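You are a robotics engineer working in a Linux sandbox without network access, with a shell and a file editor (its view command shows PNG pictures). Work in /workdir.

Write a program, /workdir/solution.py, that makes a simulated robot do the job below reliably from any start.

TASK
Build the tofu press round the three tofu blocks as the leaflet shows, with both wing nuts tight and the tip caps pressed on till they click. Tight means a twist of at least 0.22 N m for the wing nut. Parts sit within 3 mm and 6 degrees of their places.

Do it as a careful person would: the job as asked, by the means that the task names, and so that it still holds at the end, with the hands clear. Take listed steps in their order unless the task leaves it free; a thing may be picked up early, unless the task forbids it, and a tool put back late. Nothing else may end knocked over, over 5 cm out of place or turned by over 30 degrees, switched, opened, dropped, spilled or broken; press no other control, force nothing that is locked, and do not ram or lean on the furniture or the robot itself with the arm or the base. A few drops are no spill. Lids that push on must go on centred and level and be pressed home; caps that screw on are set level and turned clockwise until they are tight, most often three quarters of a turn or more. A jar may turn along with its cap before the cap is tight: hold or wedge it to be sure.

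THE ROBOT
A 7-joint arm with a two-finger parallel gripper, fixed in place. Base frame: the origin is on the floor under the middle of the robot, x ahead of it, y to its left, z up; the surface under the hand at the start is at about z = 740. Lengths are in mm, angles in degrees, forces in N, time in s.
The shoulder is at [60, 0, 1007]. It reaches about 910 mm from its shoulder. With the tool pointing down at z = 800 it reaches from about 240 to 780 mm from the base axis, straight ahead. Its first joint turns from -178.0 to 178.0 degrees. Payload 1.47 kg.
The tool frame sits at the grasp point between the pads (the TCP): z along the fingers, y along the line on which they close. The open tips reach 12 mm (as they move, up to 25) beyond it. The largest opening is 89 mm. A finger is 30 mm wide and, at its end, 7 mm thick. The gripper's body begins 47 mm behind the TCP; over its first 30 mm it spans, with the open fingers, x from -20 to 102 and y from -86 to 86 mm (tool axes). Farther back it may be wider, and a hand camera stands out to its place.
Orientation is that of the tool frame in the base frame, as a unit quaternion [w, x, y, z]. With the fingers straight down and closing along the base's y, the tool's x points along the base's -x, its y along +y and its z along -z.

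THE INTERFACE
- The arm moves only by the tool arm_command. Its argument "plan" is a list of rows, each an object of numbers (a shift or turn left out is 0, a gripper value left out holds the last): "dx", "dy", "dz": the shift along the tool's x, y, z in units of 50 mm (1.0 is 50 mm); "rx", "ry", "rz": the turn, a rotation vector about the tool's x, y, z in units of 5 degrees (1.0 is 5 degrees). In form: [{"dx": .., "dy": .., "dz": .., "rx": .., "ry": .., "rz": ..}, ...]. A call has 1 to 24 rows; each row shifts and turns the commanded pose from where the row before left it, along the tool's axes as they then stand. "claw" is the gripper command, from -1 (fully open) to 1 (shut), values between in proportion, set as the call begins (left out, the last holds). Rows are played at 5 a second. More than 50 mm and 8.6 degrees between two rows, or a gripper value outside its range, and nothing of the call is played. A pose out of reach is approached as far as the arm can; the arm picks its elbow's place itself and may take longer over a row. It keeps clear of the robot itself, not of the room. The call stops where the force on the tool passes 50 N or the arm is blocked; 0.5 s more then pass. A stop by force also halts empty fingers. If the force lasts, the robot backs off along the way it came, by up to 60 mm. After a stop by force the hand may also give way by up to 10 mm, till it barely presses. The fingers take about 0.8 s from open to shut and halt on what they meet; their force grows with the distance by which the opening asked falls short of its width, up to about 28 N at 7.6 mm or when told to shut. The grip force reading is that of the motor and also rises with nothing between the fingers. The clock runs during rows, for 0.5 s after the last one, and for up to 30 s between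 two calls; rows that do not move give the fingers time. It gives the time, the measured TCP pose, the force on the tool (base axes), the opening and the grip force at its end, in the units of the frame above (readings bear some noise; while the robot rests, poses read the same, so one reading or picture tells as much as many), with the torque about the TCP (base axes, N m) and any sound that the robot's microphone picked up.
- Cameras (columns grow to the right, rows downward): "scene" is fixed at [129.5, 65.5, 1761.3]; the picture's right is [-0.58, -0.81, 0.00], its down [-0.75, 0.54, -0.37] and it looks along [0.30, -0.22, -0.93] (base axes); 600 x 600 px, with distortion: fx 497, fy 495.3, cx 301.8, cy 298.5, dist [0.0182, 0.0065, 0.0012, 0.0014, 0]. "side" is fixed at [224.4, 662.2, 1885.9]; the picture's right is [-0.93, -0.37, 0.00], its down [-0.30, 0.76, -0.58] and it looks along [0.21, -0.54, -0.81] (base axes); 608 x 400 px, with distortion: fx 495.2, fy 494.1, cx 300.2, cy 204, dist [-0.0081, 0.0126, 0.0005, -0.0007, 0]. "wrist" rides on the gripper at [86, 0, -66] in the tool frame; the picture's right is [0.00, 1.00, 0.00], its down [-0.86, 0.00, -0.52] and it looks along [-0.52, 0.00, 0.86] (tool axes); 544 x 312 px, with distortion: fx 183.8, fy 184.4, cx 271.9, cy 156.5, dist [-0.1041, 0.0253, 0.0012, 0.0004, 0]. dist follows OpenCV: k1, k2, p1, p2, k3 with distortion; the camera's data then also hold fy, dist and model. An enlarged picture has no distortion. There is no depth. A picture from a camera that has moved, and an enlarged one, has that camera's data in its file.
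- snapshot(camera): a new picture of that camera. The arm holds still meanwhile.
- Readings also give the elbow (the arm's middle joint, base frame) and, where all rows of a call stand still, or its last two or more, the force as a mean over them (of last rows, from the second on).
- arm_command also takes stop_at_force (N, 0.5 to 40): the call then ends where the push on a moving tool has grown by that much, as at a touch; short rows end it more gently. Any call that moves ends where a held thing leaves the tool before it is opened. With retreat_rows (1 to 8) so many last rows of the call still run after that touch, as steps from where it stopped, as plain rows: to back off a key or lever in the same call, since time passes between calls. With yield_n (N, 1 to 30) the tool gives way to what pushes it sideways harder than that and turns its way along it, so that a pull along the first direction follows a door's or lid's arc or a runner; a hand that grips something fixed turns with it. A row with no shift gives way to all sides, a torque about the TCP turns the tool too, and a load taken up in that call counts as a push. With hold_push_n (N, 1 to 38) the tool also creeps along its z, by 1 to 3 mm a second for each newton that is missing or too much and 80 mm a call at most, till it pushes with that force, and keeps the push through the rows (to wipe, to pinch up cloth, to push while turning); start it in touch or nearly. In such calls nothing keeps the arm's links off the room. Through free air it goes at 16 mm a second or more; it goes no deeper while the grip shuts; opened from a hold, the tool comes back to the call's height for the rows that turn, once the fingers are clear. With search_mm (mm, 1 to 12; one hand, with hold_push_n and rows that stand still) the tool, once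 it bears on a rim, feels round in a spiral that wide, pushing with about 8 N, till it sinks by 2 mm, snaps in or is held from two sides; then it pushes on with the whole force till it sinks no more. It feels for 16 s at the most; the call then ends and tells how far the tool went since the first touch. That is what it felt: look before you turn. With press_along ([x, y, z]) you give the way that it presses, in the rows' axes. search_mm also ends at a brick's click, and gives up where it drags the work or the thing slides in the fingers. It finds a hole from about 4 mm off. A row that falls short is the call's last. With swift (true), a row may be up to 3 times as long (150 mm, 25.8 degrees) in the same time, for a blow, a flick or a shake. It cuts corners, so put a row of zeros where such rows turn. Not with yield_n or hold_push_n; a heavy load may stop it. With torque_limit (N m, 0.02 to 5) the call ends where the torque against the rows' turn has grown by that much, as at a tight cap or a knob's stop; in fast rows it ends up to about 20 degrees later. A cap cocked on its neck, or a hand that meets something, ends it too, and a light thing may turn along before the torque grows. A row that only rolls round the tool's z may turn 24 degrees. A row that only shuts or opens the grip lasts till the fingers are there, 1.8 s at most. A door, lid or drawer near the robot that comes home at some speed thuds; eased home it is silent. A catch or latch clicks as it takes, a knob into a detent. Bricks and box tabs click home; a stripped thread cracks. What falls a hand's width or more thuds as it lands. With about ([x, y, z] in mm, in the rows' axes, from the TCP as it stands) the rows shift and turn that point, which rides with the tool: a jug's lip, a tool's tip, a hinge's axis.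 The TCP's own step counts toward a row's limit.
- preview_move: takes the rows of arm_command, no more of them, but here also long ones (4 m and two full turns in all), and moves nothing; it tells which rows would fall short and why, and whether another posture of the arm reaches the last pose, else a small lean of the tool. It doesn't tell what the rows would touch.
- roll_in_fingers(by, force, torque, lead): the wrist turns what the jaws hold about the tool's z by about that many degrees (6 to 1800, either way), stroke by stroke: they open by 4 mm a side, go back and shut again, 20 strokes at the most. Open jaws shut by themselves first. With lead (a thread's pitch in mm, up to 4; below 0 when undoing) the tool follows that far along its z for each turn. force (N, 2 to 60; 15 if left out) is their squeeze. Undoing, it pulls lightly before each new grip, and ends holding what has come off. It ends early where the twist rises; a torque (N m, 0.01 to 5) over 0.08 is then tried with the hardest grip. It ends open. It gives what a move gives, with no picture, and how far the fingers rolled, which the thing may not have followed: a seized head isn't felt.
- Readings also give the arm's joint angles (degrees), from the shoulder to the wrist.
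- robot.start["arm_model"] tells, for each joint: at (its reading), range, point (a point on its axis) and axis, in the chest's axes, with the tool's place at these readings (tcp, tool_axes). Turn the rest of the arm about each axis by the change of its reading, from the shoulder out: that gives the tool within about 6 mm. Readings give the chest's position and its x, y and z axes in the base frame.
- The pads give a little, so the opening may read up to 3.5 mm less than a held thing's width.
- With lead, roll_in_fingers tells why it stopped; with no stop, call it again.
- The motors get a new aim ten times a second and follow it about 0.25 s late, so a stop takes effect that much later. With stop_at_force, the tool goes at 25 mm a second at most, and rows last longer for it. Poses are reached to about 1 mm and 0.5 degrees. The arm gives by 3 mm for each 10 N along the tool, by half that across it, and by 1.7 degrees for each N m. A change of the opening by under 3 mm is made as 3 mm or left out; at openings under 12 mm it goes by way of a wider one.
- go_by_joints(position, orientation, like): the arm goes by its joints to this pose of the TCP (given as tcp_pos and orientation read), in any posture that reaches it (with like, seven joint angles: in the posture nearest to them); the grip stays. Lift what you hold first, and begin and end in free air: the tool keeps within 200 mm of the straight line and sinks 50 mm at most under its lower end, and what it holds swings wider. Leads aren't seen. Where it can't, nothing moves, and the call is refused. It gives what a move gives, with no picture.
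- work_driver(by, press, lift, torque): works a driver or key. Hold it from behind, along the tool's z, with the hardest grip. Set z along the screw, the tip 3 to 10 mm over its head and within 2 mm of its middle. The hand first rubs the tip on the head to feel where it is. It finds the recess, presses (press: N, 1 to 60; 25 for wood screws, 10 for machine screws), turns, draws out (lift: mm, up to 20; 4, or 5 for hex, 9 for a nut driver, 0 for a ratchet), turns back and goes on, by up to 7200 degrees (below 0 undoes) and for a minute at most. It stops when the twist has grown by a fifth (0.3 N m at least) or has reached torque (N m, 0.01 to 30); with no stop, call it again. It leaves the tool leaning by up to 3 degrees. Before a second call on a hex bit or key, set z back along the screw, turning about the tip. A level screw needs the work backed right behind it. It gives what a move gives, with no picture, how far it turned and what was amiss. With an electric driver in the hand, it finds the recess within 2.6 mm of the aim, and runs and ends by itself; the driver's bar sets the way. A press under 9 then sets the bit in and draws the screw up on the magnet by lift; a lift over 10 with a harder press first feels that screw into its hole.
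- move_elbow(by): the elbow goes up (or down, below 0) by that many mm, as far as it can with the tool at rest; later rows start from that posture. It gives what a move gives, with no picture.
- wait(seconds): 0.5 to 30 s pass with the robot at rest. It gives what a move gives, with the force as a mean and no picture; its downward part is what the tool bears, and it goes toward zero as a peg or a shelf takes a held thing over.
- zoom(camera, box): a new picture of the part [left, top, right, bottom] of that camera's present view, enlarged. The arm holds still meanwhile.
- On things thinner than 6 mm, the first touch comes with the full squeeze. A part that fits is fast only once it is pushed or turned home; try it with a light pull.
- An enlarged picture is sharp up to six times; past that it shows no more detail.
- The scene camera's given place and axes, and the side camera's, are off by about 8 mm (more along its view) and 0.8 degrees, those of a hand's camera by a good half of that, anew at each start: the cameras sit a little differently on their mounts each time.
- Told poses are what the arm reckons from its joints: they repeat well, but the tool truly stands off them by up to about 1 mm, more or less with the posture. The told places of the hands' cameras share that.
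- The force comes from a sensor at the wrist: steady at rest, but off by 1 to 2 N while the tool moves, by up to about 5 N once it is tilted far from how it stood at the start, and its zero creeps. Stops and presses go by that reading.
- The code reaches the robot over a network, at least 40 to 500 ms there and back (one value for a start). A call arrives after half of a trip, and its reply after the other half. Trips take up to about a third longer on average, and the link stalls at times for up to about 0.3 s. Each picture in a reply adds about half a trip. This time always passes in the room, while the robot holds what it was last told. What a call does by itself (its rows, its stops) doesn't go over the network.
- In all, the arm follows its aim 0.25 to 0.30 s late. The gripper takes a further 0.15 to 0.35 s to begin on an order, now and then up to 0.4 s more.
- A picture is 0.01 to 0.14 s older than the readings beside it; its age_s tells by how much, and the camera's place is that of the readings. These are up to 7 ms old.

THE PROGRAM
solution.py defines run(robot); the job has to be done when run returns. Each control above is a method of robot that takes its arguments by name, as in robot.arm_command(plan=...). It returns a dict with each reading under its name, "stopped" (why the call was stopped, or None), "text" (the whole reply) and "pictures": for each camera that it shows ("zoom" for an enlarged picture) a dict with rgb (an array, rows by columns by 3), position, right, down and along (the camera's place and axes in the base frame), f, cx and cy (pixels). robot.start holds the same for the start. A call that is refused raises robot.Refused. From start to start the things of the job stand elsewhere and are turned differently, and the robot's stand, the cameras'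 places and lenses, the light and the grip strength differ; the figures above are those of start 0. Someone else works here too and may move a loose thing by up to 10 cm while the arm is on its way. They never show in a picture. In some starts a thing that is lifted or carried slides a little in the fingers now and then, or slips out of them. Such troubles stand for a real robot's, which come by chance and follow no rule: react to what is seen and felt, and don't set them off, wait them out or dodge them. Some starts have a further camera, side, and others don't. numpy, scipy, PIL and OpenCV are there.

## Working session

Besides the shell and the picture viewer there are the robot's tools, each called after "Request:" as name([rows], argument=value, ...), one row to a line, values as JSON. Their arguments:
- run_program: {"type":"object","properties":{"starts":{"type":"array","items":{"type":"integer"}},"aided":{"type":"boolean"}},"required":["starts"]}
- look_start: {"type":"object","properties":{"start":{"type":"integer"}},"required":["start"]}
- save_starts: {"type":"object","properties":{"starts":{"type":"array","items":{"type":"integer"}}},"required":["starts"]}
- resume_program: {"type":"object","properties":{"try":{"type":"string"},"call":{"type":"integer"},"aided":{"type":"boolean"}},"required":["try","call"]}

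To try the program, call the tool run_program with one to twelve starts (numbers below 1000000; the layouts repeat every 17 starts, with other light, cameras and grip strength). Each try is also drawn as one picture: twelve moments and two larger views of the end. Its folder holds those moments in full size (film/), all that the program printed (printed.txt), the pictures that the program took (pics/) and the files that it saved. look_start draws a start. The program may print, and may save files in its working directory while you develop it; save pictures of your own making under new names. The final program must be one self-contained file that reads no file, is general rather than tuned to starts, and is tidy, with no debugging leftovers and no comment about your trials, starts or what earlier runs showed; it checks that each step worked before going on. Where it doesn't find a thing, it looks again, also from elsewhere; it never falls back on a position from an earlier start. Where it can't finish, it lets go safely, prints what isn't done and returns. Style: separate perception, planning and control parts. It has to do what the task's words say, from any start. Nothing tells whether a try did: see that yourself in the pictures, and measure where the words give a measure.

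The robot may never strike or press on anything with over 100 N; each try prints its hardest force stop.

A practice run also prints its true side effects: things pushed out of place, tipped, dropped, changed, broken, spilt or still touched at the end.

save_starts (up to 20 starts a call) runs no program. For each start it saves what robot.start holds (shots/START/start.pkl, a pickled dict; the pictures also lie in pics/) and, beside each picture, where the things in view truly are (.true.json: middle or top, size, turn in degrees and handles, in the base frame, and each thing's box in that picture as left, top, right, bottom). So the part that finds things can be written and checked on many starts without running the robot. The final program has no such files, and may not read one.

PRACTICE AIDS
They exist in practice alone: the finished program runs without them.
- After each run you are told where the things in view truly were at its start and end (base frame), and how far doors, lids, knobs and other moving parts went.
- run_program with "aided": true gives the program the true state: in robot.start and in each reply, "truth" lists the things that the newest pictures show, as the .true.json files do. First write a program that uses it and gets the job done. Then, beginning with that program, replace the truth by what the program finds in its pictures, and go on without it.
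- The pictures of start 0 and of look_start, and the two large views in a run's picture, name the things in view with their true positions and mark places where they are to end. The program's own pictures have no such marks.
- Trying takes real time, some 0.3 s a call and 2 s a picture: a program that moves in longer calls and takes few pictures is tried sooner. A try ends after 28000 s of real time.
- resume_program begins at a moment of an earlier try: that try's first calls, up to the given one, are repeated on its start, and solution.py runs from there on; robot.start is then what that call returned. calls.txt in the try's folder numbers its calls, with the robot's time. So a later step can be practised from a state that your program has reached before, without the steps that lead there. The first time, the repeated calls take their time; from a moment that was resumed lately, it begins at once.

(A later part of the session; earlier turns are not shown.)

```bash
cd /workdir && ls && wc -l src/*.py tools/*.py && cat src/a_geometry.py
```

```text
data
pics
runs
shots
solution.py
src
start0
tools
  228 src/a_geometry.py
  241 src/b_parts.py
  164 src/c_fit.py
  220 src/d_detect.py
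  205 src/e_plan.py
   44 src/explore.py
    1 src/f_grasp.py
  146 src/g_control.py
   28 tools/bundle.py
   11 tools/cal2.py
   26 tools/colours.py
   35 tools/det.py
   21 tools/det0.py
   53 tools/dim_parts.py
   19 tools/dump.py
   10 tools/exp2.py
   11 tools/hand.py
   21 tools/leaf.py
   28 tools/load.py
   28 tools/measure.py
   39 tools/measure2.py
   14 tools/montage.py
   24 tools/ref.py
   27 tools/resid.py
 1644 total
"""Builds the tofu press round the three tofu blocks, in the order of the leaflet.

The file has five parts: geometry and part models, perception, planning, control, and the job.
Lengths are in mm and angles in degrees. A pose is a 4 x 4 matrix in the robot's base frame.
"""
import functools
import itertools
from dataclasses import dataclass, field

import cv2
import numpy as np
from scipy.spatial.transform import Rotation

# ======================================================================================
# Geometry
# ======================================================================================

X, Y, Z = np.eye(3)


def unit(v):
    v = np.asarray(v, float)
    return v / np.maximum(np.linalg.norm(v, axis=-1, keepdims=True), 1e-12)


def wrap(angle, period=360.0):
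    return (angle + period / 2) % period - period / 2


def turn(axis, angle):
    """The rotation matrix for a turn about an axis."""
    return cv2.Rodrigues(unit(axis) * np.radians(angle))[0]


def turn_vector(rotation):
    """The rotation vector of a matrix, in degrees."""
    return np.degrees(Rotation.from_matrix(rotation[:3, :3]).as_rotvec())


def turn_between(a, b):
    """The least rotation that takes direction a to direction b."""
    axis = np.cross(a, b)
    return turn(axis if np.linalg.norm(axis) > 1e-9 else np.cross(a, np.roll(a, 1)), angle_between(a, b))


def angle_between(a, b):
    return float(np.degrees(np.arccos(np.clip(unit(a) @ unit(b), -1, 1))))


def heading(v):
    return float(np.degrees(np.arctan2(v[1], v[0])))


def pose(position=(0, 0, 0), rotation=None):
    result = np.eye(4)
    result[:3, 3] = position
    if rotation is not None:
        result[:3, :3] = rotation
    return result


def inverse(frame):
    return pose(-frame[:3, :3].T @ frame[:3, 3], frame[:3, :3].T)


def apply(frame, points):
    return np.asarray(points, float) @ frame[:3, :3].T + frame[:3, 3]


def shifted(frame, shift):
    return pose(frame[:3, 3] + shift, frame[:3, :3])


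def nudged(frame, step):
    """A pose shifted by step[:3] and turned about its own origin by step[3:] (radians)."""
    return pose(frame[:3, 3] + step[:3], cv2.Rodrigues(np.array(step[3:6], float))[0] @ frame[:3, :3])


def gap(a, b):
    """How far two poses lie apart: (mm, degrees)."""
    chord = np.linalg.norm(a[:3, :3] - b[:3, :3]) / np.sqrt(8)
    return float(np.linalg.norm(a[:3, 3] - b[:3, 3])), float(np.degrees(2 * np.arcsin(min(chord, 1))))


def grid(*axes):
    return np.stack(np.meshgrid(*axes, indexing="ij"), -1).reshape(-1, len(axes)).astype(float)


def spaced(low, high, step):
    return np.linspace(low, high, max(2, int(np.ceil((high - low) / step)) + 1))


class Shape:
    """A rigid shape: convex solids, and sample points on the edges that a camera can see.

    An edge sample is a row: point, tangent, the normals of its two faces, the radius by which the
    edge is rounded, its side (+1 or -1 on the outline of a cylinder, else 0) and its weight.
    """

    def __init__(self, spacing):
        self.spacing = spacing
        self.edges = np.zeros((0, 15))
        self.solids = []
        self.corners, self.cores = np.zeros((2, 0, 3))

    def _add(self, points, tangent, first, second, radius=0.0, side=0.0, weight=1.0):
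        rows = np.zeros((len(points), 15))
        rows[:, 0:3], rows[:, 3:6], rows[:, 6:9], rows[:, 9:12] = points, tangent, first, second
        rows[:, 12:] = radius, side, weight
        self.edges = np.vstack([self.edges, rows])

    def _along(self, a, b):
        count = max(1, int(round(np.linalg.norm(b - a) / self.spacing)))
        return a + np.outer((np.arange(count) + 0.5) / count, b - a)

    def _solid(self, normals, corners):
        normals = np.asarray(normals, float)
        self.solids.append((normals, (corners @ normals.T).max(0)))
        self.corners, self.cores = np.vstack([self.corners, corners]), np.vstack([self.cores, corners.mean(0)])

    def line(self, a, b, first, second, radius=0.0, weight=1.0):
        a, b = np.asarray(a, float), np.asarray(b, float)
        inset = radius * (first + second) / (1 + first @ second)
        self._add(self._along(a, b) - inset, unit(b - a), first, second, radius, 0, weight)
        return self

    def ring(self, centre, radius, first, second, rounding=0.0, weight=1.0):
        """A circular edge about z between two faces, given by their slopes (90 looks up, 0 outward)."""
        count = max(8, 2 * int(np.pi * radius / min(self.spacing, 2.0)))
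        angles = 2 * np.pi * (np.arange(count) + 0.5) / count
        out = np.stack([np.cos(angles), np.sin(angles), 0 * angles], 1)
        a, b = (np.cos(slope) * out + np.sin(slope) * Z for slope in np.radians([first, second]))
        self._add(centre + radius * out - rounding * (a + b), np.cross(Z, out), a, b, rounding, 0, weight)
        return self

    def flank(self, x, y, radius, low, high, weight=1.0):
        """The outline of an upright round side."""
        for side in (-1, 1):
            self._add(self._along(np.array([x, y, low]), np.array([x, y, high])), Z, X, X, radius, side, weight)
        return self

    def rod(self, x, y, radius, low, high, weight=1.0):
        """An upright cylinder, without the rings at its ends."""
        self.flank(x, y, radius, low + 0.5, high - 0.5, weight)
        out = np.array([turn(Z, a)[:, 0] for a in range(0, 360, 30)])
        corners = np.vstack([radius * out @ turn(Z, 15) + [x, y, z] for z in (low, high)])
        self._solid(np.vstack([out, Z, -Z]), corners)
        return self

    def block(self, low, high):
        """A box that is solid but shows no edges of its own."""
        self._solid(np.vstack([np.eye(3), -np.eye(3)]), grid(*zip(low, high)))
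        return self

    def slab(self, outline, low, high, rounding=0.0, weight=1.0, solid=False, skip=()):
        """An outline in x and z (anticlockwise), drawn out along y from low to high."""
        points = np.array([[x, 0, z] for x, z in outline], float)
        sides = unit(np.roll(points, -1, 0) - points)
        normals = np.cross(Y, sides)
        for i, (a, b) in enumerate(zip(points, np.roll(points, -1, 0))):
            if i in skip:
                continue
            self.line(a + low * Y, b + low * Y, normals[i], -Y, rounding, weight)
            self.line(a + high * Y, b + high * Y, normals[i], Y, rounding, weight)
            if sides[i] @ normals[i - 1] < -0.9:
                self.line(a + low * Y, a + high * Y, normals[i - 1], normals[i], rounding, weight)
        if solid:
            self._solid(np.vstack([normals, Y, -Y]), np.vstack([points + low * Y, points + high * Y]))
        return self

    def box(self, a, b, rounding=0.0, weight=1.0):
        (x0, y0, z0), (x1, y1, z1) = np.minimum(a, b), np.maximum(a, b)
        self.slab([(x0, z0), (x1, z0), (x1, z1), (x0, z1)], y0, y1, rounding, weight)
        return self.block((x0, y0, z0), (x1, y1, z1))

    def bounds(self):
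        return np.array([self.corners.min(0), self.corners.max(0)])

    def planes(self):
        """The normals and offsets of all faces, and the index of each solid's first face."""
        normals, offsets = zip(*self.solids)
        return np.vstack(normals), np.concatenate(offsets), np.cumsum([0] + [len(o) for o in offsets[:-1]])

    def skin(self):
        """Points spread over the shape's edges and round sides."""
        limb = self.edges[self.edges[:, 13] > 0]
        sides = [limb[:, :3] + limb[:, 12:13] * turn(Z, a)[:, 0] for a in range(0, 360, 60)]
        return np.vstack([self.corners, self.edges[self.edges[:, 13] == 0, :3]] + sides)

    def distance(self, points):
        """About how far points (in the shape's frame) lie outside it; below 0 inside."""
        normals, offsets, firsts = self.planes
        return np.maximum.reduceat(normals @ points.T - offsets[:, None], firsts).min(0)

    def touches(self, points, margin):
        """Whether any of the points (in the shape's frame) comes nearer than a margin."""
        near = points[((points > self.bounds[0] - margin) & (points < self.bounds[1] + margin)).all(1)]
        return len(near) > 0 and self.distance(near).min() < margin

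    def hides(self, eye, points, grow=-0.35):
        """Which points the shape hides from the eye (all in the shape's frame)."""
        normals, offsets, firsts = self.planes
        rate = normals @ (eye - points).T + 1e-9
        meet = ((offsets + grow)[:, None] - normals @ points.T) / rate
        enter = np.maximum.reduceat(np.where(rate < 0, meet, 0), firsts)
        leave = np.minimum.reduceat(np.where(rate > 0, meet, 1), firsts)
        return (enter < leave).any(0)

    def seen_from(self, eye):
        """The visible edge samples: points, tangents, outward directions, weights, and which are outline."""
        e = self.edges
        point, tangent, first, second, side = e[:, 0:3], e[:, 3:6], e[:, 6:9], e[:, 9:12], e[:, 13]
        sight = unit(eye - point)
        a, b = (first * sight).sum(1), (second * sight).sum(1)
        across = unit(np.cross(tangent, sight))
        middle = unit(first + second)
        across *= np.where(side != 0, side, np.where((across * middle).sum(1) < 0, -1, 1))[:, None]
        outline = (side != 0) | (np.minimum(a, b) < 0.0)
        point = point + e[:, 12:13] * np.where(outline[:, None], across, middle)
        seen = ((side != 0) | (np.maximum(a, b) > 0.06)) & (np.abs((tangent * sight).sum(1)) < 0.96)
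        sharp = np.where(side[:, None] != 0, point, e[:, 0:3] + 1.4 * e[:, 12:13] * middle)
        seen[seen] = ~self.hides(eye, sharp[seen])
        weight = e[:, 14] * np.linalg.norm(np.cross(tangent, sight), axis=1)
        weight *= np.where(outline | ((first * second).sum(1) > 0.99), 1.0, 0.35)
        return point[seen], tangent[seen], across[seen], weight[seen], outline[seen]
```

```bash
cd /workdir && cat src/b_parts.py src/c_fit.py
```

```text
from a_geometry import *  # BUILD-DROP

# ======================================================================================
# Models: the hand, the parts of the press, and where the leaflet puts them
# ======================================================================================

WIDEST = 88.8
PAD_HALF_WIDTH, PAD_LENGTH = 15.0, 37.0
CAMERA_MOUNT = pose((86.5, 0, -66.6), [[0, -0.856, -0.517], [1, 0, 0], [0, -0.517, 0.856]])

# Heights and distances in the frame of the press, whose origin is the middle of its underside.
FLOOR, POST_X, SHOULDER, POST_TOP = 16.0, 98.0, 100.0, 150.0
WALL_X, WALL_Y, TOFU_PITCH = 58.0, 34.0, 33.0
MAT_THICKNESS = 10.0


def tip_depth(opening):
    """How far the finger tips reach beyond the TCP: they swing on links of 55 mm."""
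    return np.sqrt(55.0 ** 2 - (opening / 2 - 8.9) ** 2) - 30.2


def gripper_shape(opening, whole=True):
    """The whole hand, or just its fingers, in the tool frame. All but the fingers has some room to spare."""
    return _gripper_shape(round(float(opening)), whole)


@functools.lru_cache(maxsize=None)
def _gripper_shape(opening, whole):
    shape, inner, tip = Shape(8), opening / 2, tip_depth(opening)
    for side in (-1, 1):
        shape.box((-16, side * inner, tip - 38), (16, side * (inner + 6.8), tip))
        shape.box((-8.5, side * (inner + 6), tip - 40), (8.5, side * (inner + 15), tip - 7.5))
        shape.box((-18, side * min(inner + 2, 25), -50), (18, side * (inner + 21), tip - 38))
        shape.box((-12, side * (inner + 20), -90), (12, side * (58 + 0.75 * inner), tip - 47))
    if whole:
        shape.spacing = 20
        shape.slab([(-42, -155), (42, -155), (30, -45), (-30, -45)], -57, 57, solid=True)
        shape.slab([(30, -145), (119, -105), (104, -61), (72, -66), (30, -118)], -17, 17, solid=True)
    return shape


def base_shape():
    shape = Shape(6).block((-125, -75, 0), (125, 75, FLOOR))
    for side in (-1, 1):
        shape.box((-125, side * 75, 0), (125, side * 70.3, 20), 0.4, 0.5)
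        shape.box((side * 125, -75, 0), (side * 120.3, 75, 20), 0.4, 0.5)
    shape.spacing = 3
    for side in (-1, 1):
        x = side * POST_X
        shape.rod(x, 0, 6.9, FLOOR, SHOULDER, 0.4).ring((x, 0, SHOULDER - 0.4), 6.9, 90, 0, 0.3)
        shape.rod(x, 0, 3.9, SHOULDER, POST_TOP - 1).ring((x, 0, POST_TOP), 3.0, 90, 90)
        shape.rod(side * 40, 0, 2.9, FLOOR, 21).ring((side * 40, 0, 21.5), 2.9, 90, 0, 0.8)
        for y in (-WALL_Y, WALL_Y):
            shape.box((side * 75.6, y - 9.4, FLOOR), (side * 80, y + 9.4, 27), 0.4)
            for cheek in (-1, 1):
                shape.box((side * 75.6, y + cheek * 5.5, FLOOR), (side * 65.3, y + cheek * 9.4, 27), 0.4)
    return shape


def plate_shape():
    shape = Shape(3).box((-52, -28, -5), (52, 28, 5), 0.3)
    for x, y, face in itertools.product(range(-40, 41, 16), (-16, 0, 16), (-1, 1)):
        shape.ring((x, y, 5 * face), 3.5 if abs(x) == 40 and y == 0 else 1.7, 90 * face, 90 * face, weight=0.5)
    return shape


def wall_shape(half_length, slot_x, up):
    """A wall with two slots to half its height, which open upward (up 1) or downward (-1)."""
    inner, outer = slot_x - 5.6, slot_x + 5.6
    half = [(half_length, -30), (half_length, 30), (outer, 30), (outer, -0.4), (inner, -0.4), (inner, 30)]
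    outline = half + [(-x, z) for x, z in half[::-1]]
    shape = Shape(3.3).slab([(up * x, up * z) for x, z in outline], -5, 5, 0.4)
    for left, right, top in ((-half_length, half_length, -0.4), (-half_length, -outer, 30),
                             (-inner, inner, 30), (outer, half_length, 30)):
        low, high = sorted((-30 * up, top * up))
        shape.block((left, -5, low), (right, 5, high))
    return shape


def bar_shape():
    shape = Shape(4).box((-113, -14, -6), (113, 14, 6), 0.4)
    for side, face in itertools.product((-1, 1), repeat=2):
        shape.ring((side * POST_X, 0, 6 * face), 4.7, 90 * face, 90 * face)
    return shape


def washer_shape():
    shape = Shape(2).rod(0, 0, 12, -3.2, 3.2).block((-7, -7, -4), (7, 7, 4))
    for face in (-1, 1):
        shape.ring((0, 0, 3 * face), 12, 45 * face, 0).ring((0, 0, 4 * face), 11, 90 * face, 45 * face)
        shape.ring((0, 0, 4 * face), 4.5, 90 * face, 90 * face)
    return shape


def nut_shape():
    shape = Shape(1.9).rod(0, 0, 9, -10, 2.2).ring((0, 0, 2.7), 9, 90, 0, 0.6).ring((0, 0, -10), 9, -90, 0, 0.6)
    shape.ring((0, 0, 2.1), 4.3, 90, 90).ring((0, 0, -9.8), 4.3, -90, -90)
    wing = [(8.5, -8), (19.8, -3.8), (20.6, 7.3), (18.6, 9.6), (13.4, 9.9), (8.5, 2.6)]
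    for outline in (wing, [(-x, z) for x, z in wing[::-1]]):
        shape.slab(outline, -1.9, 1.9, 0.3, solid=True, skip=[5])
    return shape


def cap_shape():
    """The closed end is chamfered and the open end is sharp; the outline there tells them apart."""
    shape = Shape(2).rod(0, 0, 7.9, -8, 6.6).block((-4.5, -4.5, 0), (4.5, 4.5, 8))
    shape.ring((0, 0, 6.5), 7.9, 45, 0).ring((0, 0, 8), 6.4, 90, 45).ring((0, 0, -8), 7.9, -90, 0)
    shape.flank(0, 0, 7.0, 7.3, 7.5, 3).flank(0, 0, 7.9, -7.5, -7.3, 3)
    return shape.ring((0, 0, -8), 6, -90, -90, weight=0.3)


def leaflet_shape():
    """The leaflet's board in the plane of x and y, with the prop behind it."""
    return Shape(12).slab([(-150, 0), (-25, -216), (150, 0)], -211, 211, solid=True, skip=[0, 1]).line(
        (-150, -211, 0), (-150, 211, 0), Z, -X).line((150, -211, 0), (150, 211, 0), Z, X)


def rack_shape():
    """The ribs that carry the bar (at -x) and the walls on one of the mats, in that mat's frame."""
    shape = Shape(5).box((-140, -64, 5), (-100, -56, 13)).box((-140, 56, 5), (-100, 64, 13))
    for x, side in itertools.product((-60, 0, 60, 120), (-1, 1)):
        shape.box((x + side * 6, -24, 5), (x + side * 10, 24, 13))
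    return shape


@dataclass(eq=False)
class Hold:
    """A way to take a part: the line on which the fingers close, the width, and the face they touch."""

    axis: np.ndarray
    width: float
    face: np.ndarray
    depths: tuple
    offsets: tuple


def flat_hold(axis, width, low, high, depths, offsets):
    return Hold(axis, width, grid(*[spaced(a, b, 1.5) if a < b else [a] for a, b in zip(low, high)]),
                depths, offsets)


@dataclass(eq=False)
class Kind:
    """A kind of part, in a frame at its middle with z up as it is built in."""

    name: str
    shape: Shape
    colour: str
    places: list
    holds: list
    rests: tuple
    entry: float
    grain: float
    leans: tuple = ()
    reversible: bool = False
    round: bool = False
    on_post: bool = False

    @property
    def radius(self):
        return float(np.linalg.norm(self.shape.corners, axis=1).max())

    def below(self, rotation):
        """How far the part reaches below its middle when it is turned so."""
        return float(-(self.shape.corners @ rotation[2, :3]).min())

    def righted(self, frame):
        """Of the poses that look alike, the one whose z points up the most."""
        return frame @ pose(rotation=turn(Y, 180)) if self.reversible and frame[2, 2] < 0 else frame

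    def twins(self):
        """The turns that leave the part as it is."""
        flips = [np.eye(3), turn(Y, 180)][:1 + self.reversible]
        return [pose(rotation=turn(Z, a) @ flip) for flip in flips for a in (0, 180)]

    def levelled(self, frame):
        """The nearest pose in which the part rests on a level face."""
        spins = [pose(rotation=turn(Z, heading(frame[2, :3])))] if self.round else []
        up = max(((frame @ twin)[:3, :3] @ rest for twin in self.twins() + spins for rest in self.rests), key=lambda v: v[2])
        return pose(frame[:3, 3], turn_between(up, Z) @ frame[:3, :3])

    def mismatch(self, frame, other):
        """How far (mm) the part's surface lies apart in two poses, at the most."""
        if self.round:
            tilt = angle_between(frame[:3, 2], other[:3, 2])
            angle = min(tilt, 180 - tilt) if self.reversible else tilt
        else:
            angle = min(gap(frame @ twin, other)[1] for twin in self.twins())
        return gap(frame, other)[0] + self.radius * np.radians(angle)

    def error(self, frame, goal):
        """How far a pose is from a goal or from one that looks alike: (mm, degrees)."""
        if self.reversible and frame[:3, 2] @ goal[:3, 2] < 0:
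            frame = frame @ pose(rotation=turn(Y, 180))
        if self.on_post:
            return gap(frame, goal)[0], angle_between(frame[:3, 2], goal[:3, 2])
        return min(gap(frame @ pose(rotation=turn(Z, a)), goal) for a in (0, 180))


def on_posts(height):
    return [pose((side * POST_X, 0, height)) for side in (-1, 1)]


PLATE = Kind("drain plate", plate_shape(), "white", [pose((0, 0, FLOOR + 5))],
             [flat_hold(Y, 56, (-52, 0, -5), (52, 0, 5), (8.3, 7, 5.5), (0, 8, 16, 22, 28, 36))],
             rests=(Z,), entry=13, grain=5, reversible=True)
TOFU = Kind("tofu block", Shape(3).box((-15.5, -25, -21), (15.5, 25, 21), 1.7), "cream",
            [pose((x, 0, FLOOR + 31)) for x in (0, -TOFU_PITCH, TOFU_PITCH)],
            [flat_hold(Y, 50, (-15, 0, -20), (15, 0, 20), (32, 26, 20), (0, 4, 8)),
             flat_hold(X, 31, (0, -24, -20), (0, 24, 20), (32, 26, 20), (0, 6, 12))],
            rests=(Z, X, Y), entry=46, grain=4.5, leans=((0.35, 0, 0.94), (0, 0.25, 0.97)), reversible=True)
LONG_WALL = Kind("long wall", wall_shape(75, WALL_X, 1), "wood",
                 [pose((0, side * WALL_Y, FLOOR + 30)) for side in (-1, 1)],
                 [flat_hold(Y, 10, (-52, 0, 0), (52, 0, 30), (20, 13, 6.6), (0, 8, 16, 26, 38))],
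                 rests=(Z, Y), entry=56, grain=5)
SHORT_WALL = Kind("short wall", wall_shape(51, WALL_Y, -1), "dark wood",
                  [pose((side * WALL_X, 0, FLOOR + 30), turn(Z, 90)) for side in (-1, 1)],
                  [flat_hold(Y, 10, (-51, 0, 0), (51, 0, 30), (20, 13, 6.6), (0, 6, 11, 18, 26, 34, 42))],
                  rests=(Z, Y), entry=64, grain=5)
BLOCK = Kind("press block", Shape(4).box((-52, -28, -16), (52, 28, -5.5), 0.5).box((-45, -11, -5.5), (45, 11, 16), 0.6),
             "wood", [pose((0, 0, FLOOR + 68))],
             [flat_hold(Y, 22, (-45, 0, -5), (45, 0, 16), (17, 13, 9), (0, 8, 16, 24, 32))],
             rests=(Z, -Z), entry=13, grain=6)
BAR = Kind("cross bar", bar_shape(), "steel", [pose((0, 0, SHOULDER + 6))],
           [flat_hold(Y, 28, (-60, 0, -6), (60, 0, 6), (10, 8, 6, 4.5), (0, 12, 24, 40))],
           rests=(Z, Y), entry=55, grain=7, leans=((0, 0.45, 0.9),), reversible=True)
WASHER = Kind("nylon washer", washer_shape(), "white", on_posts(SHOULDER + 16),
              [flat_hold(Y, 24, (0, 0, -3), (0, 0, 3), (5.6, 4.5), (0, 4, 7, 10))],
              rests=(Z, X), entry=43, grain=2.5, leans=((0.68, 0, 0.73),), reversible=True, round=True, on_post=True)
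NUT = Kind("wing nut", nut_shape(), "brass", on_posts(SHOULDER + 30),
           [flat_hold(X, 41.1, (0, 0, -3), (0, 0, 7.5), (13, 10, 7), (0, 4, 7, 10)),
            flat_hold(Y, 18, (0, 0, -9), (0, 0, 2), (10, 7.5), (0, 4, 8))],
           rests=(Z, Y, -Z), entry=35, grain=3, leans=((0.5, 0, 0.87), (0, 0.5, 0.87)), on_post=True)
CAP = Kind("tip cap", cap_shape(), "black", on_posts(POST_TOP - 4),
           [flat_hold(Y, 16, (0, 0, -7), (0, 0, 6.5), (11, 9, 7), (0, 4, 7, 10))],
           rests=(Z, X, -Z), entry=18, grain=2.5, round=True, on_post=True)

LEAFLET_ORDER = (PLATE, TOFU, LONG_WALL, SHORT_WALL, BLOCK, BAR, WASHER, NUT, CAP)
BASE = Kind("base", base_shape(), "slate", [], [], rests=(Z,), entry=0, grain=9)
MAT = Kind("mat", Shape(10).box((-160, -125, -5), (160, 125, 5), 0.5), "mat", [], [], rests=(Z,), entry=0, grain=12)
LEAFLET = Kind("leaflet", leaflet_shape(), "paper", [], [], rests=((0.866, 0, 0.5),), entry=0, grain=18)
from b_parts import *  # BUILD-DROP

# ======================================================================================
# Perception: pictures, and fitting a shape to their edges
# ======================================================================================


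class View:
    """A pinhole picture from the wrist camera, with the pose of the tool that took it."""

    def __init__(self, rgb, focal, centre, tool, mount, opening, tint=np.zeros(3)):
        self.rgb, self.focal, self.centre = rgb, float(focal), np.asarray(centre, float)
        self.tool, self.mount, self.opening, self.tint = tool, mount, opening, tint
        self.screens = [(gripper_shape(opening, whole=False), tool)]
        self.tone = cv2.GaussianBlur(np.sqrt(rgb.astype(np.float32) + 6.0) * 16.0, (0, 0), 0.8)
        self.cache = {}

    @property
    def camera(self):
        return self.tool @ self.mount

    def project(self, points):
        """Pixels and depths of points in the base frame."""
        camera = self.camera
        local = (np.asarray(points, float) - camera[:3, 3]) @ camera[:3, :3]
        depth = np.maximum(local[..., 2], 1.0)
        return self.focal * local[..., :2] / depth[..., None] + self.centre, depth

    def rays(self, pixels):
        flat = (np.asarray(pixels, float) - self.centre) / self.focal
        return unit(np.concatenate([flat, np.ones(flat.shape[:-1] + (1,))], -1)) @ self.camera[:3, :3].T

    def on_level(self, pixels, height):
        """Where the rays of these pixels meet a level plane."""
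        eye, rays = self.camera[:3, 3], self.rays(pixels)
        return eye + rays * ((height - eye[2]) / np.minimum(rays[..., 2:], -1e-3))

    def contains(self, pixels, margin=2):
        rows, columns = self.rgb.shape[:2]
        return ((pixels >= margin) & (pixels < [columns - 1 - margin, rows - 1 - margin])).all(-1)

    def colours(self, pixels):
        """Redness, yellowness and brightness (as logarithms) at pixels, measured from those of the mats."""
        red, green, blue = np.moveaxis(2 * np.log(sample(self.tone, pixels) / 16), -1, 0)
        return np.stack([red - green, green - blue, green], -1) - self.tint

    def shows(self, points):
        """Which points lie in the picture and behind none of the known screens."""
        shown = self.contains(self.project(points)[0])
        for shape, frame in self.screens:
            back = inverse(frame)
            shown[shown] = ~shape.hides(apply(back, self.camera[:3, 3]), apply(back, points[shown]))
        return shown


def sample(image, pixels):
    """An image's values at pixels of any array shape."""
    flat = pixels.reshape(-1, 2).astype(np.float32)
    padded = np.zeros((len(flat) // 1024 + 1, 1024, 2), np.float32)
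    padded.reshape(-1, 2)[:len(flat)] = flat
    values = cv2.remap(image, padded, None, cv2.INTER_LINEAR, borderMode=cv2.BORDER_REPLICATE)
    return values.reshape((-1,) + image.shape[2:])[:len(flat)].reshape(pixels.shape[:-1] + image.shape[2:])


class EdgeMatch:
    """The visible edge samples of a placed shape in one view, each with the picture's edge near it."""

    HALF_CONTRAST = 4.0

    def __init__(self, shape, frame, view, reach):
        camera = view.camera
        local, tangent, out, weight, outline = shape.seen_from(apply(inverse(frame), camera[:3, 3]))
        shown = view.shows(apply(frame, local))
        self.share = weight[shown].sum() / max(weight.sum(), 1e-6)
        self.points, self.weight, self.outline = apply(frame, local[shown]), weight[shown], outline[shown]
        self.pixels, depth = view.project(self.points)
        self.scale = depth / view.focal
        along = unit(view.project(self.points + 0.1 * tangent[shown] @ frame[:3, :3].T)[0] - self.pixels)
        outward = view.project(self.points + 0.1 * out[shown] @ frame[:3, :3].T)[0] - self.pixels
        self.normals = along[:, ::-1] * [1, -1]
        self.normals *= np.where((self.normals * outward).sum(1) < 0, -1, 1)[:, None]
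        slant = -(self.normals * (self.pixels - view.centre)).sum(1) / view.focal
        self.slopes = np.column_stack([self.normals, slant]) @ camera[:3, :3].T
        self.offsets = self.support = np.zeros(len(self.points))
        if len(self.points):
            self._search(view, along, max(reach / np.median(self.scale), 1.5))

    def _search(self, view, along, reach):
        """Finds for each sample the clearest edge within reach (pixels) across it."""
        steps = np.arange(-int(reach * 1.5) - 3, int(reach * 1.5) + 4)
        line = self.pixels[:, None] + steps[:, None] * self.normals[:, None]
        profile = sum(sample(view.tone, line + shift * along[:, None]) for shift in (-1.5, 0, 1.5)) / 3
        slope = np.linalg.norm(profile[:, 2:] - profile[:, :-2], axis=2) / (2 * np.sqrt(3))
        before, here, after = slope[:, :-2], slope[:, 1:-1], slope[:, 2:]
        place = steps[2:-2] + np.clip((after - before) / (2 * (2 * here - before - after) + 1e-6), -0.5, 0.5)
        clear = np.maximum(here - 0.8, 0)
        merit = (here >= before) * (here > after) * np.exp(-0.5 * (place / reach) ** 2)
        best = np.argmax(merit * clear / (clear + 3 * self.HALF_CONTRAST), 1)
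        pick = np.arange(len(best)), best
        self.offsets = place[pick] * self.scale
        self.support = (merit * clear / (clear + self.HALF_CONTRAST))[pick]

    def trust(self, spread):
        """Robust weights of the samples, given how far (mm) they may still be off."""
        spread = np.maximum(spread, 0.7 * self.scale)
        return self.weight * self.support / (1 + (self.offsets / spread) ** 2) / spread ** 2

    def jacobian(self, pivot):
        """How the samples move across their edges as the shape shifts and turns about a pivot."""
        return np.hstack([self.slopes, np.cross(self.points - pivot, self.slopes)])


def stiffness(shift, tilt, rotation=None):
    """The weight matrix of a prior: standard deviations in mm and degrees along a frame's axes."""
    spread = np.concatenate([np.broadcast_to(shift, 3), np.radians(np.broadcast_to(tilt, 3))])
    axes = np.kron(np.eye(2), np.eye(3) if rotation is None else rotation)
    return axes @ np.diag(1 / spread ** 2) @ axes.T


@dataclass
class Fit:
    """A pose with how well the pictures' edges and its looks bear it out (0 to 1)."""

    frame: np.ndarray
    edges: float
    matches: list = field(default_factory=list, repr=False)
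    looks: float = 1.0

    @property
    def score(self):
        return self.edges * self.looks


def fit_shape(shape, frame, views, reaches=(3, 2, 1.2, 0.8, 0.5, 0.4), prior=None, play=0.08):
    """Moves a shape till its edges lie on those of the views.

    The prior is a pose and its stiffness. Each view may shift a little (play), as the arm's own
    idea of its pose is not exact.
    """
    anchor, hold = prior or (frame, stiffness(10, 15))
    count = len(views)
    shifts = np.zeros((count, 3))
    for reach in reaches:
        matches = [EdgeMatch(shape, shifted(frame, s), view, reach) for s, view in zip(shifts, views)]
        jacobians = [match.jacobian(frame[:3, 3]) for match in matches]
        for spread in (reach, reach / 2, reach / 3):
            error = np.concatenate([anchor[:3, 3] - frame[:3, 3],
                                    cv2.Rodrigues(anchor[:3, :3] @ frame[:3, :3].T)[0].ravel()])
            matrix = np.diag(np.r_[np.zeros(6), np.full(3 * count, (play if count > 1 else 1e-3) ** -2)])
            matrix[:6, :6] = hold
            pull = matrix @ np.concatenate([error, -shifts.ravel()])
            for i, (match, jacobian) in enumerate(zip(matches, jacobians)):
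                columns = np.r_[0:6, 6 + 3 * i:9 + 3 * i]
                rows = np.hstack([jacobian, match.slopes])
                weighted = rows.T * match.trust(spread)
                matrix[np.ix_(columns, columns)] += weighted @ rows
                pull[columns] += weighted @ match.offsets
            step = np.linalg.solve(matrix, pull)
            frame, shifts = nudged(frame, step), shifts + step[6:].reshape(-1, 3)
            for match, jacobian, shift in zip(matches, jacobians, step[6:].reshape(-1, 3)):
                match.offsets = match.offsets - jacobian @ step[:6] - match.slopes @ shift
    matches = [EdgeMatch(shape, shifted(frame, s), view, 0.4) for s, view in zip(shifts, views)]
    weight = sum(match.weight.sum() for match in matches)
    return Fit(frame, float(sum(match.weight @ match.support for match in matches) / (weight + 3)), matches)
```

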